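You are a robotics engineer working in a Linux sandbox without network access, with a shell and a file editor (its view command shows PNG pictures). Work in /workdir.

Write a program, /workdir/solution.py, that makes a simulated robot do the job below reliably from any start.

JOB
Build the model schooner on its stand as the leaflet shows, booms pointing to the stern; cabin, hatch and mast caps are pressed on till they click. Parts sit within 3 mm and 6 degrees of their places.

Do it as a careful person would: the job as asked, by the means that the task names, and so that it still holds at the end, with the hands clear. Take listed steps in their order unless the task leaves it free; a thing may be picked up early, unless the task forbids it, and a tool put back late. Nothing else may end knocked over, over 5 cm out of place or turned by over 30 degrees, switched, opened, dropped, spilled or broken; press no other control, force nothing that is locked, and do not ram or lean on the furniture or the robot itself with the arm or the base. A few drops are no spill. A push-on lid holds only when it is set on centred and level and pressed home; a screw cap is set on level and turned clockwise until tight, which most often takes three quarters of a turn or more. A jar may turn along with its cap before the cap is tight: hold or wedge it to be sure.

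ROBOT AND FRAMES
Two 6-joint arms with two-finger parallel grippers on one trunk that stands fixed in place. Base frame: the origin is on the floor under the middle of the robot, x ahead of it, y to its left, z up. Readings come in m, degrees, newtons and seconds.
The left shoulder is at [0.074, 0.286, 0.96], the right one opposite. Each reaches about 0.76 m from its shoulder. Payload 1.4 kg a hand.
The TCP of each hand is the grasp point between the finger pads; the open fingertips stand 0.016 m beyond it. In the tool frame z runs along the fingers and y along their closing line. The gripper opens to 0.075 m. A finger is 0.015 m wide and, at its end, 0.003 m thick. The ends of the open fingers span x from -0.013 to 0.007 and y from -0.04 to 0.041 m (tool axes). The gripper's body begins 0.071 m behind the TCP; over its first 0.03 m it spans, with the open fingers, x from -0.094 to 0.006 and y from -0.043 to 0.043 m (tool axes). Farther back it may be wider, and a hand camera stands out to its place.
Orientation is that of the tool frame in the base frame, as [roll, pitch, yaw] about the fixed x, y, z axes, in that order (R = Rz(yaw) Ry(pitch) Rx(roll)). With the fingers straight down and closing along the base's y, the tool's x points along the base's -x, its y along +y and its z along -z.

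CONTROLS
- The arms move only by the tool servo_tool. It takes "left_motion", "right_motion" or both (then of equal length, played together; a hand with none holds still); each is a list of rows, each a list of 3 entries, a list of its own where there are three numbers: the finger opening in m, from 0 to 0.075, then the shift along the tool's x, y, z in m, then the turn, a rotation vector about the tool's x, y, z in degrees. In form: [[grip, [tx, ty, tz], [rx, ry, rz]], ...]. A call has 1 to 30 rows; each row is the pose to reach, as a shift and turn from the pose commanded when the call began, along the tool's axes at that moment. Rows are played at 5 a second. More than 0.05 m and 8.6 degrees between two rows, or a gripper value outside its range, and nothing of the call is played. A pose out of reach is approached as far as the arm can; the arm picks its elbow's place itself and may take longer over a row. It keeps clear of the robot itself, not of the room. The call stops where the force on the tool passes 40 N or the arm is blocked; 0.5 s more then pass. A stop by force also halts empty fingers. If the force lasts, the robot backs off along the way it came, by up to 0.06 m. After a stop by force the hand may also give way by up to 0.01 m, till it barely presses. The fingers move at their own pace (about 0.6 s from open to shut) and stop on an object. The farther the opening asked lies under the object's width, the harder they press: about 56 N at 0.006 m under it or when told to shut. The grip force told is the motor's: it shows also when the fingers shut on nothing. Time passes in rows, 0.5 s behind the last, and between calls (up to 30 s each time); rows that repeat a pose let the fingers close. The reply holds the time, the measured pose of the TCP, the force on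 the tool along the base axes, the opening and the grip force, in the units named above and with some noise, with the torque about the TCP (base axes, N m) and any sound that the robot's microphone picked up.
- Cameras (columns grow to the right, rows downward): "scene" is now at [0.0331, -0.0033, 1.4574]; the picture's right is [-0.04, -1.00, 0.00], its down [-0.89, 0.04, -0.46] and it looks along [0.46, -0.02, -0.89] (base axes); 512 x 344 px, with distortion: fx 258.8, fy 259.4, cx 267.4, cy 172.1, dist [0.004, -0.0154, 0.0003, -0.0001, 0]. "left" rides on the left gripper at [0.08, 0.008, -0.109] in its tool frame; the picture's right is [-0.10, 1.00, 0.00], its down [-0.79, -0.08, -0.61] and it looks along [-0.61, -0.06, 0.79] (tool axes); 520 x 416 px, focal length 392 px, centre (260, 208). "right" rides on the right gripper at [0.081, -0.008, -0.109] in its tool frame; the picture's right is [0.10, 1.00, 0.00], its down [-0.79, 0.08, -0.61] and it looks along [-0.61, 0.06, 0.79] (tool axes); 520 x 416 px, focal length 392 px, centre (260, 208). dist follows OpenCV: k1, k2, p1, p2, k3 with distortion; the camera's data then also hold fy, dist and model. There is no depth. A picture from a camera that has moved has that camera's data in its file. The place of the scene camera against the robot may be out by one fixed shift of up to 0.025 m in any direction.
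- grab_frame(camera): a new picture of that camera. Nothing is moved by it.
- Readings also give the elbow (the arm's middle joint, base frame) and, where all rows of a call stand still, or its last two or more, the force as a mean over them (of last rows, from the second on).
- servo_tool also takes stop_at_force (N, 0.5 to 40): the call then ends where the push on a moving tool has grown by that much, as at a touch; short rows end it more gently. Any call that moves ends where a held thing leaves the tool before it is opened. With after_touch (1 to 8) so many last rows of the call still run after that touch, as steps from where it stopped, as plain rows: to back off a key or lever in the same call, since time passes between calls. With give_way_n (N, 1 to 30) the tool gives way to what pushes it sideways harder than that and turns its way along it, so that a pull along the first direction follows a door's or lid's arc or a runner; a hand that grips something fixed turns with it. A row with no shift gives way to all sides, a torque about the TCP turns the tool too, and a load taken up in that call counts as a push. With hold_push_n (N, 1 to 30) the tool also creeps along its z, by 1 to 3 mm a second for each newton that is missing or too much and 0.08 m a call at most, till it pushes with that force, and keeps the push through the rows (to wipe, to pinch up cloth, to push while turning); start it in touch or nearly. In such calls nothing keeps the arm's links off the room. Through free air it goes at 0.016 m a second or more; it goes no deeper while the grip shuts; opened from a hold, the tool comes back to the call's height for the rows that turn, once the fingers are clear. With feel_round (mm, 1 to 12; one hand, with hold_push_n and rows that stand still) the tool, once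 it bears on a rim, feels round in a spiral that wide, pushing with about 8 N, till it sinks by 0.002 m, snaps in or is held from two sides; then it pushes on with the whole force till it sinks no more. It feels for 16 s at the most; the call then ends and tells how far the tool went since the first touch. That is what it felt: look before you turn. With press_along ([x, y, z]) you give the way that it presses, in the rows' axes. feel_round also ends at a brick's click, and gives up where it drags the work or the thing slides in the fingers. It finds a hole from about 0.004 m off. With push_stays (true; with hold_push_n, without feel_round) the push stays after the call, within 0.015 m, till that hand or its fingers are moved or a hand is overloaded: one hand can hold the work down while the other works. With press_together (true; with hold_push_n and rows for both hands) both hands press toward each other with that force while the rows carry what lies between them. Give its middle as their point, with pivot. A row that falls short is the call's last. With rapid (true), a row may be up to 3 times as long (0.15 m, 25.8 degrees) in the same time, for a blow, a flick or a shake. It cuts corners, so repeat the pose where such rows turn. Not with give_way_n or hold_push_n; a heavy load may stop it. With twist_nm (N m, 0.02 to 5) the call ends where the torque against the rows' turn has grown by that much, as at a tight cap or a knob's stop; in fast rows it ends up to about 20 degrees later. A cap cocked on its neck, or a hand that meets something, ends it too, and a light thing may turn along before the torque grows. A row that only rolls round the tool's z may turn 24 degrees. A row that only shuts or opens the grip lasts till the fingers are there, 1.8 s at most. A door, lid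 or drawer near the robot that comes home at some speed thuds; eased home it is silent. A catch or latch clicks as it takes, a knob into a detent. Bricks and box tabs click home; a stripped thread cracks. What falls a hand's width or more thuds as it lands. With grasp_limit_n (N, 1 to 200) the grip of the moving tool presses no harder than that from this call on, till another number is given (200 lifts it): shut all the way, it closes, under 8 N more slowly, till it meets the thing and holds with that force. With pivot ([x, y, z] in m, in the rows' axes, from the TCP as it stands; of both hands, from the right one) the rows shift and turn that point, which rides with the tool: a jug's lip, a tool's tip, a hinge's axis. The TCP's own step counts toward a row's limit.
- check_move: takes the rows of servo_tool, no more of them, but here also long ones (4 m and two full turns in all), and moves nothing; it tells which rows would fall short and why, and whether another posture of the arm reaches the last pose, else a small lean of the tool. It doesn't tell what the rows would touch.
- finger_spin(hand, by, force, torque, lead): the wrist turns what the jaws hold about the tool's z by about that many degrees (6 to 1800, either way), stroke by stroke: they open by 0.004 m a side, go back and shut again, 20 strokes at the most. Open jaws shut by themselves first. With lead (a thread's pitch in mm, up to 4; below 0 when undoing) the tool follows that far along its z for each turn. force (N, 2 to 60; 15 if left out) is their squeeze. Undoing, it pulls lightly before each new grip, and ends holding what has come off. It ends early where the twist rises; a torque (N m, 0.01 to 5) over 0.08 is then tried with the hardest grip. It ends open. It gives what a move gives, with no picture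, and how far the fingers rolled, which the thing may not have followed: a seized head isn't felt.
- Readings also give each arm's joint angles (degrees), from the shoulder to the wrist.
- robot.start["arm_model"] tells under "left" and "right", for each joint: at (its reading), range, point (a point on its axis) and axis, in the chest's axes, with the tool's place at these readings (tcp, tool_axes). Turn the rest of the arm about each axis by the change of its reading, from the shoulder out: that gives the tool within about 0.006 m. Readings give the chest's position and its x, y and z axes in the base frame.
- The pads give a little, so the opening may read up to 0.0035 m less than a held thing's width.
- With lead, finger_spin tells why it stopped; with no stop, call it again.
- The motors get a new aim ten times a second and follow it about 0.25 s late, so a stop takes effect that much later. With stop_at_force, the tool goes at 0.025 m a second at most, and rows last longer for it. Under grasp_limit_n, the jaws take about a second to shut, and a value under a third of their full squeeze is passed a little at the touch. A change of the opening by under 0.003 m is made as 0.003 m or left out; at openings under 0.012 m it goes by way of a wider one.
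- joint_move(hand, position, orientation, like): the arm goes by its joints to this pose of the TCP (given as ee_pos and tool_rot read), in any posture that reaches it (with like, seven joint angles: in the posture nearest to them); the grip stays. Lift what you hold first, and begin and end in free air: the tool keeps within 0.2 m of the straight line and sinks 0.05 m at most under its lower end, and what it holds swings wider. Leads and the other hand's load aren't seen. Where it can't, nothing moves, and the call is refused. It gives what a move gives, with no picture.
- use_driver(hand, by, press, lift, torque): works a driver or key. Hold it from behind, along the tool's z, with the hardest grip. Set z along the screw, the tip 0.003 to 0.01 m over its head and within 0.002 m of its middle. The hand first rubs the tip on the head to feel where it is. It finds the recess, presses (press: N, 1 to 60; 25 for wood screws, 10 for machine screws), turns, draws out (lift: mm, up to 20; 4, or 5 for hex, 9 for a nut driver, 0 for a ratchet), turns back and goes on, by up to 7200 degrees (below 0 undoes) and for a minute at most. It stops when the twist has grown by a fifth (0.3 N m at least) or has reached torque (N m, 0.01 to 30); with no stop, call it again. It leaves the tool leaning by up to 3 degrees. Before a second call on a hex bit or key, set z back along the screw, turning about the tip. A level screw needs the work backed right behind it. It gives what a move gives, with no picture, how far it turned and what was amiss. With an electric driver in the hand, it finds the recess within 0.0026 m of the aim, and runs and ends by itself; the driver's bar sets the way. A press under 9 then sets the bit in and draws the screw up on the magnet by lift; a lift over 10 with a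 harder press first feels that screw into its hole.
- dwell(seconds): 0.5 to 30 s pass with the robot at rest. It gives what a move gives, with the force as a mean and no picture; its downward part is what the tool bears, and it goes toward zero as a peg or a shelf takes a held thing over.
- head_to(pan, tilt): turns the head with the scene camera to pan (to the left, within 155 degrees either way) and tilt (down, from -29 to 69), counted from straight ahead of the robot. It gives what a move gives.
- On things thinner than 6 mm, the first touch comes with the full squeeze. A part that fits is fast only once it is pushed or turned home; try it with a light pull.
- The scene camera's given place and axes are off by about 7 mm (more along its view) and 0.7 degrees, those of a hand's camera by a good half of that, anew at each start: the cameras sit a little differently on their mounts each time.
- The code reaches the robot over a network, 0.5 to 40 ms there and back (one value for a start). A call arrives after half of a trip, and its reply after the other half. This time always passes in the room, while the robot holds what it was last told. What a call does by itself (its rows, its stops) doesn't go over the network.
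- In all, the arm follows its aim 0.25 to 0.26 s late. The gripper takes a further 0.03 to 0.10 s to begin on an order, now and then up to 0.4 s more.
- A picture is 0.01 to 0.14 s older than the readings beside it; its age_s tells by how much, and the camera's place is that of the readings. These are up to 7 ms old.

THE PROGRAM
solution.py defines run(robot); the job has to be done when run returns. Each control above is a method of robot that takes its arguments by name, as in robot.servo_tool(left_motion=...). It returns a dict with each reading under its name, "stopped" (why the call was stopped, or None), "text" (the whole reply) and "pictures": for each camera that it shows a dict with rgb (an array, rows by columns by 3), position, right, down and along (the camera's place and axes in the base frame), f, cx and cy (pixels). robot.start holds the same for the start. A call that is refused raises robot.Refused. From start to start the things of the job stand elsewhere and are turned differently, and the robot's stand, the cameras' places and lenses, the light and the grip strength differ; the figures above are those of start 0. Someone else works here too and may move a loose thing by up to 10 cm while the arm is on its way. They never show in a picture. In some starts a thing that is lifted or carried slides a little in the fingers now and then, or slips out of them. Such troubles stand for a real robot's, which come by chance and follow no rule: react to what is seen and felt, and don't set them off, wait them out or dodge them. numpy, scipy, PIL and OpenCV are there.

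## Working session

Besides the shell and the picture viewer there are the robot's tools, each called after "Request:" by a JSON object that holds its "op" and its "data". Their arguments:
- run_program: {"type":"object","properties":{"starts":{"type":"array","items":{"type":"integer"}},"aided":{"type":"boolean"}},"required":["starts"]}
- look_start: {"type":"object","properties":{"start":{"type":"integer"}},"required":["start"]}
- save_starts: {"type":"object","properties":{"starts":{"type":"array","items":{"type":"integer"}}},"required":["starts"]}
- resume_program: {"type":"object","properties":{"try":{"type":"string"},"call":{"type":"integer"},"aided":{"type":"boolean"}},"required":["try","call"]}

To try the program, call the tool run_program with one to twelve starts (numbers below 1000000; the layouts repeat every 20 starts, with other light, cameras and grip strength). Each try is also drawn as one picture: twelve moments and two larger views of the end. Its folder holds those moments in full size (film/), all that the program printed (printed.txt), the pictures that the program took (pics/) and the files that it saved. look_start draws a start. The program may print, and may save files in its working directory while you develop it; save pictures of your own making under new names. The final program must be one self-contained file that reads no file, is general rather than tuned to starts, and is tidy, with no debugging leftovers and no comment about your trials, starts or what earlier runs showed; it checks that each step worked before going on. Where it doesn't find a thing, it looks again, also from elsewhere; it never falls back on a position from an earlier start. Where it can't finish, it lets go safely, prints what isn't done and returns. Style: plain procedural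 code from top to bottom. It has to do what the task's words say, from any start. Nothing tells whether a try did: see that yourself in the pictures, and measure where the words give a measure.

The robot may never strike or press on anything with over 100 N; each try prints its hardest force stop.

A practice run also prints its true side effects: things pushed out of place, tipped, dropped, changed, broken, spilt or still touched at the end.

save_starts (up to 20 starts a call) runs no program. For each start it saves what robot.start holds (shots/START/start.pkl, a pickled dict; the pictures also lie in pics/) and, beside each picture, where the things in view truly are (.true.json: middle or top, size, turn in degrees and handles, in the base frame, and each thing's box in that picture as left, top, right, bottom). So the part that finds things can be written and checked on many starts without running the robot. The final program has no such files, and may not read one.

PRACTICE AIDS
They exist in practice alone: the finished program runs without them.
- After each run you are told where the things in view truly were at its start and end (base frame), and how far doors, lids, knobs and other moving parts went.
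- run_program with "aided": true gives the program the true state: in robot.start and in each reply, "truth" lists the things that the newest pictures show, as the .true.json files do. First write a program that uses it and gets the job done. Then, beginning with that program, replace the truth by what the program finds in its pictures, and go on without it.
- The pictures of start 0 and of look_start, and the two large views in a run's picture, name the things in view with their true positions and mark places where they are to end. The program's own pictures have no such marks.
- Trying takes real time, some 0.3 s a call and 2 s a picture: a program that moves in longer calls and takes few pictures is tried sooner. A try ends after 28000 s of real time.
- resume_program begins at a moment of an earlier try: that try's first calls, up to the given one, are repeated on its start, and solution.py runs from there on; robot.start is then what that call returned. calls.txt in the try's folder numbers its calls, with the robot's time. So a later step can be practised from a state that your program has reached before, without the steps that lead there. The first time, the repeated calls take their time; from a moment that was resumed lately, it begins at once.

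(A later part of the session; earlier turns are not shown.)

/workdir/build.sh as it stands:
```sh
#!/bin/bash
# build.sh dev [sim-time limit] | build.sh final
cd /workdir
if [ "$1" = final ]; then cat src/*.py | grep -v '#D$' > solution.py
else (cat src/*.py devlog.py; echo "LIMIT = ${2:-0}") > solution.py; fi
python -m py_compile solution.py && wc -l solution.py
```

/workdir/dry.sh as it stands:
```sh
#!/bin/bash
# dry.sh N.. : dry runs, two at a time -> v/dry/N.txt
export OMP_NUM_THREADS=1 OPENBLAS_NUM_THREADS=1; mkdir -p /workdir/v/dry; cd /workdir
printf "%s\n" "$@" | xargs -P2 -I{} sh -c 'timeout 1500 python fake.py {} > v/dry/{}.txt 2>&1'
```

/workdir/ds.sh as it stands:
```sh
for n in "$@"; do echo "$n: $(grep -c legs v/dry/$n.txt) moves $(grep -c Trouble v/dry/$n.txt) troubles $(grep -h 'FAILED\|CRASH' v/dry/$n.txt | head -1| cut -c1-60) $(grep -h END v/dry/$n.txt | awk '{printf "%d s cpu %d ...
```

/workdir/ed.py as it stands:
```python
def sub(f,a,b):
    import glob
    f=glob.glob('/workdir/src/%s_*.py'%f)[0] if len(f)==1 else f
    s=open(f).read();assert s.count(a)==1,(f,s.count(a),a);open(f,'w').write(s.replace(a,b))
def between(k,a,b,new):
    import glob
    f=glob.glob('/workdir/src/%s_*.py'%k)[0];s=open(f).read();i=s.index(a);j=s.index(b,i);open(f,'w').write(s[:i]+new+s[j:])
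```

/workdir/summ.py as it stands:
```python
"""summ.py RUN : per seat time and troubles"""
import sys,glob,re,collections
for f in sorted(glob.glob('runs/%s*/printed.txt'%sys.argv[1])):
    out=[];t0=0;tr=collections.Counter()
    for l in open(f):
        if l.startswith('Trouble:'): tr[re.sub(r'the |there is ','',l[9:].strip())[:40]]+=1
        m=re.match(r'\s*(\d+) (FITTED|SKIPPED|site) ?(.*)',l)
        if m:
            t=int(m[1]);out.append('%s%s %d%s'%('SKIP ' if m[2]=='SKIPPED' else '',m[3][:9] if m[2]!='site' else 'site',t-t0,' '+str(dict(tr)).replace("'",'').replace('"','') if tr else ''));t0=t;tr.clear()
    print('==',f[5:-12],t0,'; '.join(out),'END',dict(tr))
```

```bash
cd /workdir && grep -A14 CRASH v/dry/1.txt | head -30; cat fake.py
```

```text
  67 TROUBLE CRASH        ~~~~~~~~~~~~~~^^^^^^^^^^^^^
  File "/workdir/dry_solution.py", line 1518, in lies_otherwise
    fits = sightings(aim_view(view, [thing]), thing.name, middle_of(thing), 0.015)
  File "/workdir/dry_solution.py", line 1510, in sightings
    fits = [rate(fit_shape(shape, pose, view, doubt, (3, 2, 2)), shape, view) for pose in likely_poses(view, name, place, within)]
                                                                                          ~~~~~~~~~~~~^^^^^^^^^^^^^^^^^^^^^^^^^^^
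  File "/workdir/dry_solution.py", line 1475, in likely_poses
    scale = view.focal / norm(view.pose[:3, 3] - place)
            ^^^^^^^^^^
AttributeError: 'Record' object has no attribute 'focal'

  67 cabin right legs 1  value 3.3 width 33.5 tilt 1 to [355.5  11.  740. ]
Trouble: 'Record' object has no attribute 'focal'
  70 TROUBLE CRASH        ~~~~~~~~~~~~~~^^^^^^^^^^^^^
  File "/workdir/dry_solution.py", line 1518, in lies_otherwise
    fits = sightings(aim_view(view, [thing]), thing.name, middle_of(thing), 0.015)
  File "/workdir/dry_solution.py", line 1510, in sightings
    fits = [rate(fit_shape(shape, pose, view, doubt, (3, 2, 2)), shape, view) for pose in likely_poses(view, name, place, within)]
                                                                                          ~~~~~~~~~~~~^^^^^^^^^^^^^^^^^^^^^^^^^^^
  File "/workdir/dry_solution.py", line 1475, in likely_poses
    scale = view.focal / norm(view.pose[:3, 3] - place)
            ^^^^^^^^^^
AttributeError: 'Record' object has no attribute 'focal'

  70 cabin right legs 1  value 3.6 width 33.5 tilt 1 to [ 311.  -397.1  764. ]
Trouble: 'Record' object has no attribute 'focal'
  73 TROUBLE CRASH        ~~~~~~~~~~~~~~^^^^^^^^^^^^^
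  File "/workdir/dry_solution.py", line 1518, in lies_otherwise
    fits = sightings(aim_view(view, [thing]), thing.name, middle_of(thing), 0.015)
  File "/workdir/dry_solution.py", line 1510, in sightings
"""fake.py layout.. : kinematic dry run of the whole job with the true layout"""
import sys,pickle,time,os,numpy as np
from scipy.spatial.transform import Rotation
g={};exec(compile(open('/workdir/dry_solution.py').read(),'/workdir/dry_solution.py','exec'),g);globals().update({k:v for k,v in g.items() if k!='__name__'})
class Fake:
    class Refused(Exception):pass
    def __init__(s,n):
        s.start=pickle.load(open(f'/workdir/shots/{n}/start.pkl','rb'));s.T={h:read_tool(s.start,h) for h in HANDS};s.w={h:.075 for h in HANDS};s.t=0;s.hold=0
        s.m={h:inverse(s.T[h])@make_view(s.start['pictures'][h]).pose for h in HANDS}
    def reply(s):
        s.t+=.5;r=dict(stopped=None,text='',clock=s.t,left_force=0,right_force=0)
        for h in HANDS: r.update({h+'_ee_pos':s.T[h][:3,3],h+'_tool_rot':Rotation.from_matrix(s.T[h][:3,:3]).as_euler('xyz',degrees=True),h+'_width':s.w[h]})
        return r
    def servo_tool(s,**k):
        for h in HANDS:
            if h+'_motion' in k:
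                last=np.eye(4)
                for w,t,r in k[h+'_motion']:
                    T=frame(t,turn(np.radians(r)));d=step_between(last,T);last=T;s.t+=.2
                    assert norm(d[:3])<.05 and norm(d[3:])<np.radians(8.6),d
                s.T[h]=s.T[h]@T;s.w[h]=max(w,s.hold-.001)
        return s.reply()
    def joint_move(s,hand,position,orientation): s.T[hand]=frame(position,Rotation.from_euler('xyz',orientation,degrees=True).as_matrix());return s.reply()
    def head_to(s,**k):return s.reply()
def true_pose(t):
    k=TRUE[t['name']];sh=SHAPES[k];R=turn(Z*t['yaw']*DEG);ti=t['tilt']
    if ti>3: R=R@(turn(Y*ti*DEG) if k in('cask',) or k=='bowsprit' and ti<20 else turn(-Y*ti*DEG) if k=='helm' else turn(X*ti*DEG))
    P=frame(t['centre']-R@sh.centre,R)
    if k=='bowsprit' and ti<20: P=shifted(P,Z*(TABLE-carry(P,sh.corners)[:,2].min()))
    if k in PLANKS or k=='stand': P[2,3]=TABLE
    return P
def setup(n):
    import glob
    seed,n=divmod(n,20);f=glob.glob('/workdir/runs/015_start%d/world.pkl'%(140+n))+[f for f in sorted(glob.glob('/workdir/runs/*/world.pkl')) if int(f.split('start')[-1].split('/')[0])%20==n and f.split('/')[-2]>'016']
    world.random=np.random.default_rng(seed+1)
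    if not f or n==9 and len(f)==1: setup0(n)
    else:
        W=pickle.load(open(f[-1],'rb'))
        for k,p,so in sorted(W['things'],key=lambda t:t[0]!='tray'):
            if k not in('mast','jib','small gaff'): th=add_thing(k,p,spread(1,1));th.socket=socket_at(k,p)
        stock_tray();note_walls();fill()
    if seed:
        r=np.random.default_rng(seed*100+n);S=frame(r.uniform(-.015,.015,3)*(1,1,0))
        for t in world.things:
            if t.parent is None: t.local=S@t.local
        for t in world.things:
            if t.parent is None and t.name not in('tray','leaflet') and carry(t.local,t.shape.corners)[:,2].min()<TABLE+.004 and not any(lies_on(o,t) for o in neighbours_of(t,.004)):
                for _ in range(20):
                    c=middle_of(t);P=frame(c+r.uniform(-.03,.03,3)*(1,1,0),turn(Z*r.uniform(-1,1)*(.3 if t.name in BIG else 3.1)))@frame(-c)@t.local
                    if gap([(t.shape,P)],boxed([(placed(o for o in world.things if o is not t),0)]),floor=0)>.006 and carry(P,t.shape.corners)[:,0].min()>.2: t.local=P;break
        note_walls()
def setup0(n):
    T=pickle.load(open('/workdir/v/layouts.pkl','rb'))[n]
    m=sorted([t for t in T if t['name']=='model mast'],key=lambda t:-t['centre'][1])[0]
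    add_thing('tray',frame([*m['centre'][:2],TRAY_TOP],turn(Z*(m['yaw']+90)*DEG)),spread(1,1));stock_tray()
    for t in T:
        if TRUE[t['name']] not in('mast','jib','small gaff'):
            th=add_thing(TRUE[t['name']],true_pose(t),spread(1,1))
            if th.name=='large gaff': th.socket=next((p for p in tray_stations(th.name) if norm(step_between(pose_of(p),pose_of(th))[:3])<.005),None)
    far=max(carry(p,s.corners)[:,0].max() for s,p in placed(world.things))
    add_thing('leaflet',frame((max(.68,far-.1),0,TABLE)),spread(1,1));note_walls();fill()
def fill():
    for k in SMALL+BIG:
        while is_missing(k):
            g['world'].table=np.array([[1.,0,-.6]]);world.site=frame((.42,0,TABLE),turn(-Z*1.6));th=add_thing(k,np.eye(4),spread(1,1));th.local=free_stations(th,1)[0].local;print('made up',k)
    for a in world.arms.values(): park(a)
def fake_look(arm,*slips):
    world.robot.pics+=1
    for t in world.things: t.misses=0
    return Record(pose=pose_of(arm.camera),camera=arm.camera,fits={t:Record(good=True,score=1,count=50) for t in world.things})
def fake_grasp(thing,plan): world.robot._robot.hold=plan.width;return grasp(thing,plan)
def fake_press(arm,thing): thing.clicked=True
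def fake_let_go(thing,socket):
    if socket: arm=thing.parent;glide(arm,tool_for(thing,socket,0))
    let_go(thing,socket)
def quiet(*a):
    if VERB or not str(a[0]).startswith('  ') and a[0]!='FITTED' or a[0]=='  room': log(*a)
VERB=os.environ.get('V')
g.update(SAVE=False,look=fake_look,say=lambda *a:0,report_seat=lambda *a:0,grasp=fake_grasp,press=fake_press,let_go=fake_let_go,log=quiet,aim_for=lambda arm,q,push:np.clip(q-(arm.errors*error_terms(arm,q)).sum(0),LOWEST,HIGHEST),search=lambda *a:0,forget=lambda t:print("FORGET",t.name),note_trim=lambda *a:0)
def fake_put_down(thing,place):
    put_down(thing,place);P=pose_of(thing);down=P[2,:3];best=max(rests_of(thing.name),key=lambda r:max((r@s[:3,:3])[2]@down for s in spins_of(thing.name)))
    if max((best@s[:3,:3])[2]@down for s in spins_of(thing.name))<.999:
        print('TOPPLE',thing.name);m=middle_of(thing);thing.local=resting(thing.name,turn(Z*world.random.uniform(0,6.3))@best,np.array([*m[:2],max(grounds_near(m,thing.name))]))
def fake_persist(step,*a):
    try: return g['_persist'](step,*a)
    except Trouble:
        save_state('/workdir/v/dry/%d.pkl'%n);print('FAILED',a);raise KeyboardInterrupt
g.update(put_down=fake_put_down,persist=fake_persist,TRIES=9)
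if os.environ.get('FAST'): g.update(go_to_see=lambda things,target,d,earlier=(),avoid=(),arms=None:None if arms else world.arms['left'])
if __name__=='__main__':
    os.chdir('/tmp')
    for n in map(int,sys.argv[1:]):
        print('=== layout',n);g['look_round']=lambda:setup(n);g['print']=lambda *a:(print(*a,flush=True) if str(a[0]).strip(".") and a[1:]!=('TROUBLE','') else 0);run(Fake(n%20))
```

```bash
cd /workdir && export OMP_NUM_THREADS=1 OPENBLAS_NUM_THREADS=1 && python - <<'EOF'
from ed import *
sub('/workdir/fake.py','''forget=lambda t:print("FORGET",t.name),''','''forget=lambda t:(print("FORGET",t.name),vars(t).update(upset=False,misses=0)),lies_otherwise=lambda *a:False,''')
EOF
time FAST=1 timeout 570 ./dry.sh 0 1 2 3 4 5 6 8 9 10 13 18 >/dev/null 2>&1; ./ds.sh 0 1 2 3 4 5 6 8 9 10 13 18 | cut -c1-330
```

```text
0: 28 moves 2 troubles  974 s cpu 79 fitted 19
1: 26 moves 2 troubles  918 s cpu 52 fitted 19
2: 21 moves 1 troubles  765 s cpu 56 fitted 19
3: 25 moves 1 troubles  863 s cpu 54 fitted 19
4: 29 moves 7 troubles  988 s cpu 136 fitted 19
5: 23 moves 1 troubles  793 s cpu 47 fitted 19
6: 23 moves 2 troubles  808 s cpu 48 fitted 19
8: 30 moves 2 troubles  1020 s cpu 90 fitted 19
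9: 30 moves 2 troubles  1044 s cpu 84 fitted 19
10: 24 moves 1 troubles  822 s cpu 53 fitted 19
13: 28 moves 2 troubles  964 s cpu 69 fitted 19
18: 28 moves 2 troubles  977 s cpu 73 fitted 19
real	7m33.262s
user	13m45.035s
sys	0m16.746s
```

```bash
cd /workdir && rm -rf src_v7 && cp -r src src_v7 && ./build.sh dev 4000 && df -h . | tail -1
```

```text
3115 solution.py
/dev/vda        252G  7.0G   75G   9% /
```

Request:
{"op": "run_program", "data": {"starts": [220,221,223,225,226,228,229,230,233,238], "aided": true}}

```text
start 220: the program ran to its end; ended at 2540 s after 1278 calls; force stops 0; side effects: none; picture: runs/019_start220/film.png
truly, at the start (base frame, m): model stand middle [0.482, -0.066, 0.794], turned -91.0 degrees; black keel middle [0.247, -0.13, 0.746], turned -78.0 degrees; red hull plank middle [0.345, 0.01, 0.746], turned -89.0 degrees; white hull plank middle [0.637, 0.304, 0.746], turned -163.0 degrees; yellow hull plank middle [0.419, 0.242, 0.746], turned -84.0 degrees; blue hull plank middle [0.307, 0.347, 0.746], turned -88.0 degrees; model deck middle [0.214, 0.223, 0.745], turned -86.0 degrees; model helm middle [0.562, -0.001, 0.747], turned -89.0 degrees; model cask middle [0.434, -0.204, 0.753], turned 142.0 degrees; model cask middle [0.28, -0.099, 0.753], turned -119.0 degrees; model bowsprit middle [0.332, -0.491, 0.745], turned 22.0 degrees; jib sail middle [0.555, -0.411, 0.815], turned -84.0 degrees; model mast middle [0.54, -0.276, 0.817], turned -84.0 degrees; model mast middle [0.546, -0.331, 0.817], turned -84.0 degrees; large gaff sail middle [0.456, -0.308, 0.817], turned -85.0 degrees; small gaff sail middle [0.49, -0.414, 0.813], turned -84.0 degrees
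truly, at the end (base frame, m): model stand middle [0.432, -0.029, 0.794], turned -92.0 degrees; black keel middle [0.432, -0.024, 0.774], turned -92.0 degrees; red hull plank middle [0.433, -0.028, 0.786], turned -92.0 degrees; white hull plank middle [0.433, -0.031, 0.798], turned -92.0 degrees; yellow hull plank middle [0.433, -0.032, 0.81], turned -92.0 degrees; blue hull plank middle [0.432, -0.034, 0.822], turned -92.0 degrees; model deck middle [0.432, -0.034, 0.833], turned -92.0 degrees; model helm middle [0.436, 0.082, 0.844], turned -91.0 degrees; model cask middle [0.418, -0.1, 0.842], turned -45.0 degrees; model cask middle [0.442, -0.101, 0.842], turned 135.0 degrees; model bowsprit middle [0.429, -0.168, 0.838], turned -87.0 degrees; jib sail middle [0.429, -0.136, 0.889], turned -92.0 degrees; model mast middle [0.434, 0.006, 0.892], turned -47.0 degrees; model mast middle [0.431, -0.07, 0.892], turned 73.0 degrees; large gaff sail middle [0.438, 0.05, 0.916], turned -94.0 degrees; small gaff sail middle [0.432, -0.042, 0.913], turned -92.0 degrees
14   press 19 [-3.1 -1.7 -4.1] [-0.9, -0.4, 19.8]
2521   #435 check cap 0.54/0.70/35 s6 mast 0.67/0.74/13 s4 n7
2521   slipped mast None 0.67 0.95 [-0.   0.  -0.  -0.6 -0.5 -0.1]
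2521   #436 check cap 0.75/1.04/44 s2 mast unseen n11
2521   seat cap [-0.1 -0.1  0.3 -0.  -0.1  0. ]
2521 FITTED fore cap
2525   #437 ship deck 0.73/0.97/150 s2 n21 err [7 5 1]
2529   #438 ship deck 0.71/0.96/69 s0 n16 err [7 5 1]
The schooner is built.
END clock 2540.1 pics 438 calls 1279 real 6015 cpu 496 fitted 19
................................................................................................................................................................................................................................................................................................................................................................................................................................................................................................................................................................................................................................................................................................................................................................................................................................................................................................................................................................................................................................................................................................................................................................................................................................................................................................................................................................................................................................................................................................................................................................................................................................................................................................................................................................................................................................................................................................................................................................................................................................................................................

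start 221: the program ran to its end; ended at 4004 s after 2141 calls; force stops 0; side effects: ms main is still touched; picture: runs/019_start221/film.png
truly, at the start (base frame, m): model stand middle [0.546, -0.09, 0.794], turned 80.0 degrees; black keel middle [0.296, -0.14, 0.746], turned 74.0 degrees; red hull plank middle [0.409, -0.214, 0.746], turned -96.0 degrees; white hull plank middle [0.66, 0.26, 0.746], turned -107.0 degrees; yellow hull plank middle [0.536, 0.208, 0.746], turned -86.0 degrees; blue hull plank middle [0.406, 0.2, 0.746], turned -93.0 degrees; model deck middle [0.301, 0.192, 0.745], turned -90.0 degrees; model helm middle [0.332, -0.299, 0.747], turned 44.0 degrees; model cask middle [0.285, -0.314, 0.747], turned 133.0 degrees; model cask middle [0.614, -0.35, 0.753], turned 40.0 degrees; model bowsprit middle [0.44, -0.599, 0.746], turned -114.0 degrees; jib sail middle [0.55, -0.496, 0.815], turned -92.0 degrees; model mast middle [0.555, -0.361, 0.817], turned -92.0 degrees; model mast middle [0.553, -0.416, 0.817], turned -92.0 degrees; large gaff sail middle [0.464, -0.384, 0.817], turned -116.0 degrees; small gaff sail middle [0.486, -0.491, 0.813], turned -92.0 degrees
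truly, at the end (base frame, m): model stand middle [0.49, -0.062, 0.794], turned -83.0 degrees; black keel middle [0.49, -0.057, 0.774], turned -83.0 degrees; white hull plank middle [0.491, -0.064, 0.798], turned -83.0 degrees; yellow hull plank middle [0.491, -0.065, 0.81], turned -83.0 degrees; blue hull plank middle [0.491, -0.067, 0.822], turned -83.0 degrees; model deck middle [0.491, -0.068, 0.833], turned -83.0 degrees; model helm middle [0.477, 0.048, 0.844], turned -83.0 degrees; model cask middle [0.487, -0.135, 0.842], turned 61.0 degrees; model cask middle [0.51, -0.132, 0.842], turned 68.0 degrees; model bowsprit middle [0.507, -0.201, 0.838], turned -83.0 degrees; jib sail middle [0.55, -0.496, 0.815], turned -92.0 degrees; model mast middle [0.486, -0.032, 0.891], turned -126.0 degrees; model mast middle [0.496, -0.108, 0.891], turned 95.0 degrees; large gaff sail middle [0.481, 0.012, 1.027], turned -83.0 degrees; small gaff sail middle [0.486, -0.491, 0.813], turned -92.0 degrees; model cabin middle [0.483, 0.004, 0.848], turned -84.0 degrees
arge  0.54/0.83/178 s3 n19 err [5 5 1]
3979   grip miss [ 0.8 -1.1  0.6]
3982   grip miss [-0.9 -2.  -0. ]
3984   grip miss [1.1 0.4 1.2]
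3985   width 11.8 of 13.7 moved [-1.   0.  -1.2]
3987   #745 lifted large  0.59/0.85/94 s0 n19 err [5 6 1]
3993   #746 over large  0.61/0.89/94 s0 mast 0.48/0.76/13 s6 n2 err [7 3 1]
3999   #747 left large  0.63/0.91/158 s2 mast 0.79/1.12/101 s6 n3 err [7 2 1]
3999   seen [-3.6 -0.8  6.7]
LIMIT
END clock 4003.9 pics 747 calls 2142 real 7860 cpu 523 fitted 14
................................................................................................................................................................................................................................................................................................................................................................................................................................................................................................................................................................................................................................................................................................................................................................................................................................................................................................................................................................................................................................................................................................................................................................................................................................................................................................................................................................................................................................................................................................................................................................................................................................................................................................................................................................................................................................................................................................................................................................................................................................................................................

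start 223: the program ran to its end; ended at 1920 s after 976 calls; force stops 0; side effects: none; picture: runs/019_start223/film.png
truly, at the start (base frame, m): model stand middle [0.536, 0.023, 0.794], turned 14.0 degrees; black keel middle [0.266, 0.216, 0.746], turned -77.0 degrees; red hull plank middle [0.369, 0.127, 0.746], turned -87.0 degrees; white hull plank middle [0.6, 0.337, 0.746], turned -80.0 degrees; yellow hull plank middle [0.448, 0.473, 0.746], turned -97.0 degrees; blue hull plank middle [0.323, 0.431, 0.746], turned -77.0 degrees; model deck middle [0.208, 0.456, 0.745], turned -84.0 degrees; model helm middle [0.426, -0.074, 0.747], turned 69.0 degrees; model cask middle [0.428, 0.137, 0.753], turned -75.0 degrees; model cask middle [0.662, -0.238, 0.753], turned -117.0 degrees; model bowsprit middle [0.329, 0.082, 0.745], turned 71.0 degrees; jib sail middle [0.567, -0.24, 0.815], turned -83.0 degrees; model mast middle [0.551, -0.105, 0.817], turned -83.0 degrees; model mast middle [0.558, -0.16, 0.817], turned -83.0 degrees; large gaff sail middle [0.519, -0.141, 0.817], turned -76.0 degrees; small gaff sail middle [0.503, -0.244, 0.813], turned -83.0 degrees
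truly, at the end (base frame, m): model stand middle [0.462, 0.143, 0.794], turned -82.0 degrees; black keel middle [0.461, 0.148, 0.774], turned -82.0 degrees; red hull plank middle [0.462, 0.144, 0.786], turned -82.0 degrees; white hull plank middle [0.462, 0.141, 0.798], turned -82.0 degrees; yellow hull plank middle [0.463, 0.139, 0.81], turned -81.0 degrees; blue hull plank middle [0.463, 0.138, 0.822], turned -81.0 degrees; model deck middle [0.463, 0.137, 0.833], turned -81.0 degrees; model helm middle [0.445, 0.253, 0.844], turned -82.0 degrees; model cask middle [0.485, 0.074, 0.842], turned -80.0 degrees; model cask middle [0.461, 0.071, 0.842], turned -164.0 degrees; model bowsprit middle [0.484, 0.005, 0.838], turned -79.0 degrees; jib sail middle [0.478, 0.037, 0.889], turned -83.0 degrees; model mast middle [0.457, 0.177, 0.892], turned -66.0 degrees; model mast middle [0.469, 0.102, 0.892], turned -61.0 degrees; large gaff sail middle [0.453, 0.221, 0.916], turned -83.0 degrees; small gaff sail middle [0.466, 0.13, 0.913], turned -83.0 degrees
-0.   0.7 -0.2  0.4  7.4]
1898   #340 check cap 0.60/0.89/47 s1 mast 0.56/0.77/14 s0 n7
1898   #341 check cap 0.58/0.84/44 s3 mast BAD 0.53/0.42/9 s1 n8 bad mast
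1898   seat cap [-0.   0.2  0.9  0.3  0.8  6.9]
1898 FITTED fore cap
1905   #342 ship deck 0.73/0.94/133 s2 n20 err [-1 11  1]
1911   slipped mast None 0.69 0.8 [ 0.  -0.   0.   0.4  0.5  0. ]
1911   #343 ship deck 0.67/0.93/80 s3 n19 err [-1 11  1]
The schooner is built.
END clock 1920.1 pics 343 calls 977 real 4620 cpu 389 fitted 19
................................................................................................................................................................................................................................................................................................................................................................................................................................................................................................................................................................................................................................................................................................................................................................................................................................................................................................................................................................................................................................................................................................................................................................................................................................................................................................................................................................................................................................................................................................................................................................................................................................................................................................................................................................................................................................................................................................................................................................................................................................................................................

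start 225: the program ran to its end; ended at 2340 s after 1197 calls; force stops 0; side effects: none; picture: runs/019_start225/film.png
truly, at the start (base frame, m): model stand middle [0.558, -0.005, 0.794], turned 131.0 degrees; black keel middle [0.302, 0.045, 0.746], turned 84.0 degrees; red hull plank middle [0.386, 0.027, 0.746], turned -96.0 degrees; white hull plank middle [0.649, 0.315, 0.746], turned -72.0 degrees; yellow hull plank middle [0.517, 0.28, 0.746], turned -90.0 degrees; blue hull plank middle [0.431, 0.284, 0.746], turned -93.0 degrees; model deck middle [0.341, 0.313, 0.745], turned -90.0 degrees; model helm middle [0.596, -0.176, 0.747], turned 23.0 degrees; model cask middle [0.558, -0.163, 0.753], turned 170.0 degrees; model cask middle [0.664, -0.299, 0.753], turned -86.0 degrees; model bowsprit middle [0.418, -0.192, 0.746], turned 137.0 degrees; jib sail middle [0.547, -0.435, 0.815], turned -93.0 degrees; model mast middle [0.554, -0.3, 0.817], turned -93.0 degrees; small gaff sail middle [0.483, -0.429, 0.813], turned -93.0 degrees; model cabin middle [0.31, -0.408, 0.773], turned -48.0 degrees; cargo hatch middle [0.369, -0.438, 0.77], turned 159.0 degrees
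truly, at the end (base frame, m): model stand middle [0.481, 0.006, 0.794], turned -88.0 degrees; black keel middle [0.481, 0.011, 0.774], turned -88.0 degrees; red hull plank middle [0.481, 0.007, 0.786], turned -88.0 degrees; white hull plank middle [0.482, 0.004, 0.798], turned -88.0 degrees; yellow hull plank middle [0.482, 0.002, 0.81], turned -87.0 degrees; blue hull plank middle [0.481, 0.0, 0.822], turned -88.0 degrees; model deck middle [0.481, 0.0, 0.833], turned -88.0 degrees; model helm middle [0.478, 0.117, 0.844], turned -88.0 degrees; model cask middle [0.496, -0.065, 0.842], turned 169.0 degrees; model cask middle [0.472, -0.066, 0.842], turned -100.0 degrees; model bowsprit middle [0.485, -0.134, 0.838], turned -90.0 degrees; jib sail middle [0.485, -0.102, 0.889], turned -88.0 degrees; model mast middle [0.481, 0.041, 0.892], turned -103.0 degrees; model mast middle [0.483, -0.036, 0.892], turned -91.0 degrees; large gaff sail middle [0.481, 0.086, 0.916], turned -89.0 degrees; small gaff sail middle [0.482, -0.008, 0.913], turned -88.0 degrees
07/26 s1 n12 err [2 3 1]
2322   #421 check large  0.63/0.95/222 s6 mast 0.73/0.93/17 s0 n10 err [2 3 1]
2322   seat large gaff [ 0.2  0.1  0.1 -0.2  0.2 -1.3] true [3.6 3.3 1.2] yaw -1 tilt 6
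2322 FITTED large gaff
2326   #422 ship deck 0.80/1.06/141 s1 n20 err [3 2 0]
2332   slipped stand None 0.81 0.87 [ 1.9  2.   0.   0.  -0.   0.5]
2332   #423 ship deck 0.76/1.00/136 s2 n17 bad white  red pl err [2 0 0]
The schooner is built.
END clock 2340.4 pics 423 calls 1198 real 5644 cpu 431 fitted 19
................................................................................................................................................................................................................................................................................................................................................................................................................................................................................................................................................................................................................................................................................................................................................................................................................................................................................................................................................................................................................................................................................................................................................................................................................................................................................................................................................................................................................................................................................................................................................................................................................................................................................................................................................................................................................................................................................................................................................................................................................................................................................

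start 226: the program ran to its end; ended at 2269 s after 1169 calls; force stops 0; side effects: none; picture: runs/019_start226/film.png
truly, at the start (base frame, m): model stand middle [0.575, -0.094, 0.794], turned 49.0 degrees; black keel middle [0.355, -0.18, 0.746], turned 2.0 degrees; red hull plank middle [0.415, 0.054, 0.746], turned -112.0 degrees; white hull plank middle [0.673, 0.235, 0.746], turned 81.0 degrees; yellow hull plank middle [0.537, 0.334, 0.746], turned -87.0 degrees; blue hull plank middle [0.442, 0.361, 0.746], turned -98.0 degrees; model deck middle [0.348, 0.387, 0.745], turned -92.0 degrees; model helm middle [0.429, 0.033, 0.759], turned 120.0 degrees; model cask middle [0.444, -0.097, 0.753], turned 55.0 degrees; model bowsprit middle [0.359, -0.463, 0.746], turned 132.0 degrees; jib sail middle [0.527, -0.392, 0.815], turned -96.0 degrees; model mast middle [0.541, -0.257, 0.817], turned -96.0 degrees; model mast middle [0.535, -0.312, 0.817], turned -96.0 degrees; large gaff sail middle [0.474, -0.278, 0.817], turned -96.0 degrees; small gaff sail middle [0.463, -0.382, 0.813], turned -96.0 degrees; model cabin middle [0.428, -0.196, 0.768], turned -128.0 degrees
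truly, at the end (base frame, m): model stand middle [0.521, -0.006, 0.794], turned -101.0 degrees; black keel middle [0.522, -0.001, 0.774], turned -101.0 degrees; red hull plank middle [0.521, -0.005, 0.786], turned -101.0 degrees; white hull plank middle [0.521, -0.008, 0.798], turned -101.0 degrees; yellow hull plank middle [0.521, -0.01, 0.81], turned -101.0 degrees; blue hull plank middle [0.52, -0.012, 0.822], turned -101.0 degrees; model deck middle [0.52, -0.012, 0.833], turned -101.0 degrees; model helm middle [0.543, 0.103, 0.844], turned -101.0 degrees; model cask middle [0.497, -0.074, 0.842], turned 60.0 degrees; model cask middle [0.52, -0.079, 0.842], turned -146.0 degrees; model bowsprit middle [0.497, -0.144, 0.838], turned -97.0 degrees; jib sail middle [0.502, -0.111, 0.889], turned -101.0 degrees; model mast middle [0.529, 0.027, 0.892], turned -56.0 degrees; model mast middle [0.515, -0.049, 0.891], turned -99.0 degrees; large gaff sail middle [0.539, 0.069, 0.916], turned -103.0 degrees; small gaff sail middle [0.521, -0.021, 0.913], turned -102.0 degrees
9   press 15 [-2.  -2.  -3.5] [-0.8, -0.3, 13.6]
2241   heard snap
2241   press 19 [-2.5 -2.7 -5.3] [0.8, 0.0, 18.1]
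2248   #406 check cap 0.65/0.90/49 s1 mast 0.82/0.97/14 s0 n7
2248   #407 check cap 0.56/0.83/44 s3 mast unseen n9
2248   seat cap [-0.   0.1  0.3 -0.3 -0.1  0. ]
2248 FITTED fore cap
2256   #408 ship deck 0.79/1.08/149 s2 n21 err [6 1 0]
2261   #409 ship deck 0.73/1.02/131 s2 n20 err [6 1 0]
The schooner is built.
END clock 2268.6 pics 409 calls 1170 real 5217 cpu 399 fitted 19
................................................................................................................................................................................................................................................................................................................................................................................................................................................................................................................................................................................................................................................................................................................................................................................................................................................................................................................................................................................................................................................................................................................................................................................................................................................................................................................................................................................................................................................................................................................................................................................................................................................................................................................................................................................................................................................................................................................................................................................................................................................................................

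start 228: the program ran to its end; ended at 3060 s after 1594 calls; force stops 0; side effects: none; picture: runs/019_start228/film.png
truly, at the start (base frame, m): model stand middle [0.518, 0.027, 0.794], turned -107.0 degrees; black keel middle [0.231, 0.131, 0.746], turned 99.0 degrees; red hull plank middle [0.341, 0.044, 0.746], turned 67.0 degrees; white hull plank middle [0.566, 0.298, 0.746], turned -86.0 degrees; yellow hull plank middle [0.462, 0.346, 0.746], turned 91.0 degrees; blue hull plank middle [0.327, 0.444, 0.746], turned -88.0 degrees; model deck middle [0.238, 0.499, 0.745], turned -87.0 degrees; model helm middle [0.313, -0.027, 0.759], turned 26.0 degrees; model cask middle [0.536, -0.196, 0.753], turned 47.0 degrees; model bowsprit middle [0.358, -0.002, 0.753], turned -177.0 degrees; jib sail middle [0.502, -0.263, 0.815], turned -89.0 degrees; model mast middle [0.5, -0.128, 0.817], turned -89.0 degrees; model mast middle [0.501, -0.183, 0.817], turned -89.0 degrees; large gaff sail middle [0.436, -0.156, 0.817], turned -89.0 degrees; small gaff sail middle [0.437, -0.261, 0.813], turned -89.0 degrees; model cabin middle [0.315, -0.148, 0.773], turned 87.0 degrees
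truly, at the end (base frame, m): model stand middle [0.524, 0.083, 0.794], turned -74.0 degrees; black keel middle [0.523, 0.088, 0.774], turned -74.0 degrees; red hull plank middle [0.524, 0.084, 0.786], turned -74.0 degrees; white hull plank middle [0.525, 0.081, 0.798], turned -74.0 degrees; yellow hull plank middle [0.526, 0.079, 0.81], turned -74.0 degrees; blue hull plank middle [0.526, 0.077, 0.822], turned -74.0 degrees; model deck middle [0.526, 0.077, 0.833], turned -74.0 degrees; model helm middle [0.494, 0.19, 0.845], turned -74.0 degrees; model cask middle [0.533, 0.011, 0.842], turned -168.0 degrees; model cask middle [0.556, 0.018, 0.842], turned 80.0 degrees; model bowsprit middle [0.563, -0.052, 0.838], turned -74.0 degrees; jib sail middle [0.554, -0.02, 0.889], turned -76.0 degrees; model mast middle [0.536, 0.044, 0.892], turned -59.0 degrees; model mast middle [0.515, 0.116, 0.892], turned -146.0 degrees; large gaff sail middle [0.502, 0.158, 0.916], turned -74.0 degrees; small gaff sail middle [0.53, 0.071, 0.913], turned -77.0 degrees
 0.62/0.88/64 s2 n15 err [-5 -6  0]
3034   seat bowsprit [-0.2 -0.2  0.2  0.3 -1.6 -1. ] true [-5.2 -6.3  0.6] yaw -1 tilt 0
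3034 FITTED bowsprit
3044   slipped mast None 0.84 0.99 [-0.1  0.   0.  -0.6 -0.8 -0.1]
3044   slipped mast None 0.76 0.99 [-0.1  0.1  0.  -1.3 -0.8 -0.1]
3044   #545 ship deck 0.77/1.09/133 s2 n20 bad white  keel err [-3 -5  0]
3054   #546 ship deck 0.48/0.76/75 s3 n17 err [-3 -5  0]
The schooner is built.
END clock 3060.2 pics 546 calls 1595 real 6758 cpu 550 fitted 19
................................................................................................................................................................................................................................................................................................................................................................................................................................................................................................................................................................................................................................................................................................................................................................................................................................................................................................................................................................................................................................................................................................................................................................................................................................................................................................................................................................................................................................................................................................................................................................................................................................................................................................................................................................................................................................................................................................................................................................................................................................................................................

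start 229: the program ran to its end; ended at 2533 s after 1264 calls; force stops 0; side effects: none; picture: runs/019_start229/film.png
truly, at the start (base frame, m): model stand middle [0.503, -0.097, 0.794], turned -59.0 degrees; black keel middle [0.291, -0.062, 0.746], turned -98.0 degrees; red hull plank middle [0.427, 0.1, 0.746], turned 10.0 degrees; white hull plank middle [0.596, 0.435, 0.746], turned 114.0 degrees; yellow hull plank middle [0.449, 0.304, 0.746], turned -84.0 degrees; blue hull plank middle [0.356, 0.334, 0.746], turned -88.0 degrees; model deck middle [0.256, 0.325, 0.745], turned -90.0 degrees; model helm middle [0.623, -0.331, 0.747], turned -87.0 degrees; model cask middle [0.661, -0.217, 0.753], turned -59.0 degrees; model cask middle [0.476, -0.449, 0.753], turned -164.0 degrees; model bowsprit middle [0.365, -0.115, 0.746], turned 103.0 degrees; jib sail middle [0.588, -0.383, 0.815], turned -84.0 degrees; model mast middle [0.574, -0.248, 0.817], turned -84.0 degrees; model mast middle [0.579, -0.302, 0.817], turned -84.0 degrees; large gaff sail middle [0.48, -0.298, 0.817], turned -86.0 degrees; small gaff sail middle [0.523, -0.386, 0.813], turned -84.0 degrees
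truly, at the end (base frame, m): model stand middle [0.454, 0.016, 0.794], turned -91.0 degrees; black keel middle [0.454, 0.021, 0.774], turned -91.0 degrees; red hull plank middle [0.454, 0.017, 0.786], turned -91.0 degrees; white hull plank middle [0.454, 0.014, 0.798], turned -91.0 degrees; yellow hull plank middle [0.454, 0.012, 0.81], turned -91.0 degrees; blue hull plank middle [0.454, 0.011, 0.822], turned -91.0 degrees; model deck middle [0.454, 0.01, 0.833], turned -91.0 degrees; model helm middle [0.455, 0.127, 0.844], turned -90.0 degrees; model cask middle [0.465, -0.055, 0.842], turned -39.0 degrees; model cask middle [0.441, -0.055, 0.842], turned 48.0 degrees; model bowsprit middle [0.453, -0.123, 0.838], turned -89.0 degrees; jib sail middle [0.452, -0.091, 0.889], turned -91.0 degrees; model mast middle [0.453, -0.025, 0.892], turned -46.0 degrees; model mast middle [0.453, 0.051, 0.892], turned 133.0 degrees; large gaff sail middle [0.454, 0.095, 0.916], turned -91.0 degrees; small gaff sail middle [0.454, 0.003, 0.913], turned -92.0 degrees
2  6  1]
2516   slipped mast None 0.73 0.96 [ 0.2  0.2  0.  -1.2  2.7 -0.1]
2516   #432 check large  0.46/0.69/191 s0 mast 0.93/1.17/25 s2 n17 err [12  7  0]
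2516   seat large gaff [-0.1  0.1  0.1 -0.7  0.   0.3] true [11.3  7.4 -0.3] yaw 2 tilt 5
2516 FITTED large gaff
2520   #433 ship deck 0.80/1.09/130 s1 n21 bad white  keel err [15  5  0]
2526   #434 ship deck 0.81/1.03/70 s1 n18 bad keel err [15  5  0]
The schooner is built.
END clock 2533.0 pics 434 calls 1265 real 5795 cpu 497 fitted 19
................................................................................................................................................................................................................................................................................................................................................................................................................................................................................................................................................................................................................................................................................................................................................................................................................................................................................................................................................................................................................................................................................................................................................................................................................................................................................................................................................................................................................................................................................................................................................................................................................................................................................................................................................................................................................................................................................................................................................................................................................................................................................

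start 230: the program ran to its end; ended at 2196 s after 1097 calls; force stops 0; side effects: none; picture: runs/019_start230/film.png
truly, at the start (base frame, m): model stand middle [0.562, -0.021, 0.794], turned -134.0 degrees; black keel middle [0.331, -0.076, 0.746], turned -175.0 degrees; red hull plank middle [0.544, -0.182, 0.746], turned 179.0 degrees; white hull plank middle [0.62, 0.297, 0.746], turned 100.0 degrees; yellow hull plank middle [0.505, 0.268, 0.746], turned -96.0 degrees; blue hull plank middle [0.408, 0.297, 0.746], turned -98.0 degrees; model deck middle [0.303, 0.279, 0.745], turned -100.0 degrees; model helm middle [0.412, -0.087, 0.747], turned -146.0 degrees; model cask middle [0.345, -0.281, 0.753], turned -174.0 degrees; model cask middle [0.551, -0.451, 0.753], turned -160.0 degrees; model bowsprit middle [0.546, -0.218, 0.745], turned -4.0 degrees; jib sail middle [0.514, -0.468, 0.815], turned -94.0 degrees; model mast middle [0.523, -0.333, 0.817], turned -94.0 degrees; large gaff sail middle [0.48, -0.349, 0.817], turned -93.0 degrees; small gaff sail middle [0.449, -0.461, 0.813], turned -94.0 degrees; model cabin middle [0.275, -0.355, 0.773], turned 101.0 degrees
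truly, at the end (base frame, m): model stand middle [0.463, 0.038, 0.794], turned -65.0 degrees; black keel middle [0.461, 0.042, 0.774], turned -65.0 degrees; white hull plank middle [0.464, 0.036, 0.798], turned -65.0 degrees; yellow hull plank middle [0.465, 0.034, 0.81], turned -65.0 degrees; blue hull plank middle [0.466, 0.033, 0.822], turned -65.0 degrees; model deck middle [0.466, 0.032, 0.833], turned -65.0 degrees; model helm middle [0.417, 0.138, 0.844], turned -65.0 degrees; model cask middle [0.504, -0.022, 0.842], turned 123.0 degrees; model cask middle [0.482, -0.032, 0.842], turned 129.0 degrees; model bowsprit middle [0.523, -0.089, 0.838], turned -62.0 degrees; jib sail middle [0.508, -0.06, 0.889], turned -67.0 degrees; model mast middle [0.449, 0.068, 0.892], turned -19.0 degrees; model mast middle [0.481, -0.002, 0.891], turned -44.0 degrees; large gaff sail middle [0.431, 0.108, 0.916], turned -66.0 degrees; small gaff sail middle [0.47, 0.024, 0.914], turned -65.0 degrees; model cabin middle [0.435, 0.098, 0.848], turned -65.0 degrees
s2 mast 0.82/1.05/23 s1 n8 err [3 4 1]
2178   slipped large gaff None 0.77 0.84 [-0.3  0.   0.4 -0.4  0.3 -1.1]
2178   #382 check small  0.42/0.70/163 s4 mast 0.84/1.11/43 s1 n17 err [3 4 1]
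2178   seat small gaff [ 0.   0.  -0.  -0.4 -0.1  0.4] true [3.3 4.4 1. ] yaw 1 tilt 3
2178 FITTED small gaff
2182   #383 ship deck 0.80/1.09/142 s2 n16 err [4 3 0]
2191   #384 ship deck 0.71/0.96/128 s2 n20 err [4 3 0]
The schooner is built.
END clock 2195.7 pics 384 calls 1098 real 5286 cpu 408 fitted 19
................................................................................................................................................................................................................................................................................................................................................................................................................................................................................................................................................................................................................................................................................................................................................................................................................................................................................................................................................................................................................................................................................................................................................................................................................................................................................................................................................................................................................................................................................................................................................................................................................................................................................................................................................................................................................................................................................................................................................................................................................................................................................

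start 233: the program ran to its end; ended at 2487 s after 1246 calls; force stops 0; side effects: none; picture: runs/019_start233/film.png
truly, at the start (base frame, m): model stand middle [0.502, -0.138, 0.794], turned -86.0 degrees; black keel middle [0.343, -0.077, 0.746], turned -72.0 degrees; red hull plank middle [0.543, 0.06, 0.746], turned -168.0 degrees; white hull plank middle [0.779, 0.361, 0.746], turned 149.0 degrees; yellow hull plank middle [0.53, 0.279, 0.746], turned 95.0 degrees; blue hull plank middle [0.426, 0.322, 0.746], turned -91.0 degrees; model deck middle [0.325, 0.293, 0.745], turned -90.0 degrees; model helm middle [0.743, -0.242, 0.747], turned 170.0 degrees; model cask middle [0.425, -0.061, 0.753], turned -153.0 degrees; model cask middle [0.367, -0.09, 0.753], turned -83.0 degrees; model bowsprit middle [0.645, -0.135, 0.746], turned 67.0 degrees; model mast middle [0.63, -0.277, 0.817], turned -85.0 degrees; model mast middle [0.634, -0.332, 0.817], turned -85.0 degrees; large gaff sail middle [0.519, -0.33, 0.817], turned -98.0 degrees; model cabin middle [0.402, -0.284, 0.773], turned 129.0 degrees; cargo hatch middle [0.481, -0.421, 0.77], turned -105.0 degrees
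truly, at the end (base frame, m): model stand middle [0.452, 0.038, 0.794], turned -87.0 degrees; black keel middle [0.452, 0.043, 0.774], turned -87.0 degrees; red hull plank middle [0.453, 0.039, 0.786], turned -87.0 degrees; white hull plank middle [0.453, 0.036, 0.798], turned -87.0 degrees; yellow hull plank middle [0.453, 0.034, 0.81], turned -87.0 degrees; blue hull plank middle [0.453, 0.032, 0.822], turned -87.0 degrees; model deck middle [0.453, 0.031, 0.833], turned -87.0 degrees; model helm middle [0.447, 0.148, 0.844], turned -87.0 degrees; model cask middle [0.444, -0.035, 0.842], turned -134.0 degrees; model cask middle [0.468, -0.034, 0.842], turned -76.0 degrees; model bowsprit middle [0.459, -0.102, 0.838], turned -86.0 degrees; jib sail middle [0.458, -0.07, 0.889], turned -88.0 degrees; model mast middle [0.451, 0.071, 0.892], turned -41.0 degrees; model mast middle [0.454, -0.005, 0.892], turned -102.0 degrees; large gaff sail middle [0.449, 0.115, 0.917], turned -87.0 degrees; small gaff sail middle [0.454, 0.023, 0.913], turned -90.0 degrees
2453   down 0 [ 0.6  0.2 -1.6]
2458   #411 check large  0.66/0.79/87 s5 mast 0.71/0.81/21 s1 n10 err [10  7  0]
2468   #412 check large  0.65/0.91/205 s6 mast unseen n8 err [10  6  0]
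2468   seat large gaff [ 0.2  0.2  0.1  0.2 -0.1  0.5] true [9.9 6.4 0.3] yaw -1 tilt 4
2468 FITTED large gaff
2471   #413 ship deck 0.84/1.12/109 s0 n20 err [10  5  0]
2481   #414 ship deck 0.78/1.11/141 s1 n20 err [10  5  0]
The schooner is built.
END clock 2486.6 pics 414 calls 1247 real 5488 cpu 453 fitted 19
................................................................................................................................................................................................................................................................................................................................................................................................................................................................................................................................................................................................................................................................................................................................................................................................................................................................................................................................................................................................................................................................................................................................................................................................................................................................................................................................................................................................................................................................................................................................................................................................................................................................................................................................................................................................................................................................................................................................................................................................................................................................................

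start 238: the program ran to its end; ended at 2195 s after 1068 calls; force stops 0; side effects: none; picture: runs/019_start238/film.png
truly, at the start (base frame, m): model stand middle [0.54, 0.002, 0.794], turned 80.0 degrees; black keel middle [0.38, -0.153, 0.746], turned -174.0 degrees; red hull plank middle [0.443, 0.014, 0.746], turned -91.0 degrees; white hull plank middle [0.699, 0.238, 0.746], turned -125.0 degrees; yellow hull plank middle [0.538, 0.261, 0.746], turned -96.0 degrees; blue hull plank middle [0.438, 0.311, 0.746], turned -99.0 degrees; model deck middle [0.314, 0.258, 0.745], turned -93.0 degrees; model helm middle [0.548, -0.266, 0.747], turned 13.0 degrees; model cask middle [0.321, -0.201, 0.753], turned -13.0 degrees; model bowsprit middle [0.326, -0.496, 0.749], turned -164.0 degrees; jib sail middle [0.539, -0.449, 0.815], turned -94.0 degrees; model mast middle [0.549, -0.313, 0.817], turned -94.0 degrees; model mast middle [0.545, -0.368, 0.817], turned -94.0 degrees; large gaff sail middle [0.467, -0.332, 0.817], turned -129.0 degrees; small gaff sail middle [0.475, -0.44, 0.813], turned -94.0 degrees; model cabin middle [0.336, -0.153, 0.761], turned 34.0 degrees
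truly, at the end (base frame, m): model stand middle [0.422, 0.011, 0.794], turned -91.0 degrees; black keel middle [0.422, 0.016, 0.774], turned -91.0 degrees; red hull plank middle [0.422, 0.012, 0.786], turned -91.0 degrees; white hull plank middle [0.422, 0.009, 0.798], turned -91.0 degrees; yellow hull plank middle [0.423, 0.007, 0.81], turned -91.0 degrees; blue hull plank middle [0.422, 0.006, 0.822], turned -91.0 degrees; model deck middle [0.422, 0.005, 0.833], turned -91.0 degrees; model helm middle [0.425, 0.122, 0.844], turned -92.0 degrees; model cask middle [0.433, -0.06, 0.842], turned -161.0 degrees; model cask middle [0.409, -0.06, 0.842], turned -119.0 degrees; model bowsprit middle [0.42, -0.128, 0.838], turned -90.0 degrees; jib sail middle [0.42, -0.096, 0.889], turned -94.0 degrees; model mast middle [0.424, 0.045, 0.892], turned -57.0 degrees; model mast middle [0.424, -0.03, 0.892], turned -46.0 degrees; large gaff sail middle [0.425, 0.089, 0.916], turned -92.0 degrees; small gaff sail middle [0.426, -0.001, 0.913], turned -93.0 degrees
 cap 0.59/0.81/34 s5 mast 0.80/0.86/12 s4 n9
2171   slipped mast None 0.92 1.05 [-0.  -0.  -0.   0.3 -0.1  0. ]
2171   slipped cap None 0.54 0.93 [ 0.2  0.6  1.  -1.2  0.3 -2.6]
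2171   #368 check cap 0.64/0.93/44 s18 mast unseen n11
2171   seat cap [ 0.8 -0.1  1.5  0.2  1.2 -2.8]
2171 FITTED fore cap
2179   #369 ship deck 0.76/1.01/140 s1 n21 err [6 1 0]
2189   #370 ship deck 0.71/0.99/95 s3 n18 err [6 1 0]
The schooner is built.
END clock 2194.6 pics 370 calls 1069 real 5100 cpu 484 fitted 19
................................................................................................................................................................................................................................................................................................................................................................................................................................................................................................................................................................................................................................................................................................................................................................................................................................................................................................................................................................................................................................................................................................................................................................................................................................................................................................................................................................................................................................................................................................................................................................................................................................................................................................................................................................................................................................................................................................................................................................................................................................................................................
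```

```bash
cd /workdir && python summ.py 019 | sed 's/; [a-z ]* [0-9]\{2\};/;/g; s/; [a-z ]* [0-9]\{2\};/;/g' | cut -c1-1100; python fin.py 019 | cut -c1-330
```

```text
== 019_start220 2521 site 303; keel 179; white pla 112; deck 224 {no way to move deck: 2, fingers missed deck: 1}; cabin 211 {no way to move cabin: 1}; helm 225 {helm doesnt sit as it should: 1}; bowsprit 188; main mast 160; small gaf 117; jib 135 {jib doesnt sit as it should: 1}; fore cap 73 END {}
== 019_start221 3956 site 332; keel 2422 {keel doesnt go in as it is held: 8, keel doesnt go there as it is held: 1, keel hasnt got to its place: 1}; white pla 172 {no way to move white plank: 2}; cabin 76; helm 130; starboard 102; foremast 79 END {}
== 019_start223 1898 site 314; keel 153; white pla 96 {no way to move white plank: 1}; cabin 74; helm 156; bowsprit 173; foremast 55; main cap 78; fore cap 64 END {}
== 019_start225 2322 site 347; keel 111; white pla 211 {no way to move white plank: 4}; deck 100; bowsprit 62; foremast 67; large gaf 129; small gaf 154 {out of right arms reach: 1}; jib 237 {jib isnt where it was: 1, no room for fingers at jib: 1}; main cap 131 {out of right arms reach: 1}; large gaf 63 END {}
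== 019_start226 2248 site 395; keel 233; red plank 138; white pla 190 {no way to move white plank: 2}; blue plan 114; deck 147 {left arm was stopped: stopped in row 5 (: 1}; cabin 148; port cask 63; large gaf 71; fore cap 60 END {}
== 019_start228 3034 site 438; keel 144; red plank 172; blue plan 104; deck 135 {deck isnt where it was: 1}; bowsprit 401 {bowsprit doesnt go in as it is held: 1}; port cask 215 {mast isnt where it was: 1, no way to move cask: 1}; large gaf 75; small gaf 448 {out of right arms reach: 1, small gaff hasnt got to its place: 3}; large gaf 62; bowsprit 63 END {}
== 019_start229 2516 site 414; keel 132; white pla 125 {no way to move white plank: 1, no room for fingers at white plank: 1}; blue plan 137; cabin 110; hatch 146; helm 404 {no way to move helm: 2, no room for fingers at jib: 1, no way to move jib: 1}; main mast 70; jib 90; main cap 150 {out of right arms reach: 1}; large gaf 61 END {}
== 019_start230 2178 site 280; white pla 143 {no way to move white plank: 1}; cabin 79; bowsprit 250 {bowsprit isnt where it was: 1}; port cask 119; starboard 118; small gaf 103; large gaf 88; small gaf 35 END {}
== 019_start233 2468 site 290; keel 297; red plank 156 {red plank doesnt sit as it should: 1}; white pla 260 {no way to move white plank: 11}; cabin 85; hatch 113; helm 244 {no way to move helm: 1, helm doesnt sit as it should: 1}; bowsprit 101; foremast 83; main cap 80; large gaf 62 END {}
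== 019_start238 2171 site 397; keel 229; white pla 128 {no way to move white plank: 1}; cabin 70; helm 219 {no way to move helm: 1}; bowsprit 205; foremast 53; main cap 87; fore cap 66 END {}
220 cargo ha 514mm y-66 t0 | large y-2 t5 | bowsprit 2mm y5 t0 | mast t5 | mast t4 | small y0 t5
221 jib sail 339mm y-9 t0 | large y0 t0 | mast t0 | mast t0 | small y-9 t1
223 large y-2 t5 | mast t4 | mast t4 | small y-2 t4
225 large y-1 t6 | mast t5 | mast t4 | small y0 t5
226 large y-2 t5 | bowsprit 3mm y4 t0 | mast t4 | mast t3 | small y-1 t4
228 large y0 t5 | mast t4 | mast t5 | small y-3 t5
229 large y0 t5 | mast t4 | mast t4 | small y-1 t5
230 cargo ha 752mm y46 t0 | large y-1 t4 | bowsprit 1mm y3 t0 | mast t4 | mast t3 | small y0 t3
233 cargo ha 731mm y-15 t0 | large y0 t4 | cabin 654mm y39 t0 | mast t4 | mast t4 | small y-3 t4
238 jib sail 1mm y-3 t0 | large y-1 t5 | mast t4 | mast t5 | small y-2 t6
```

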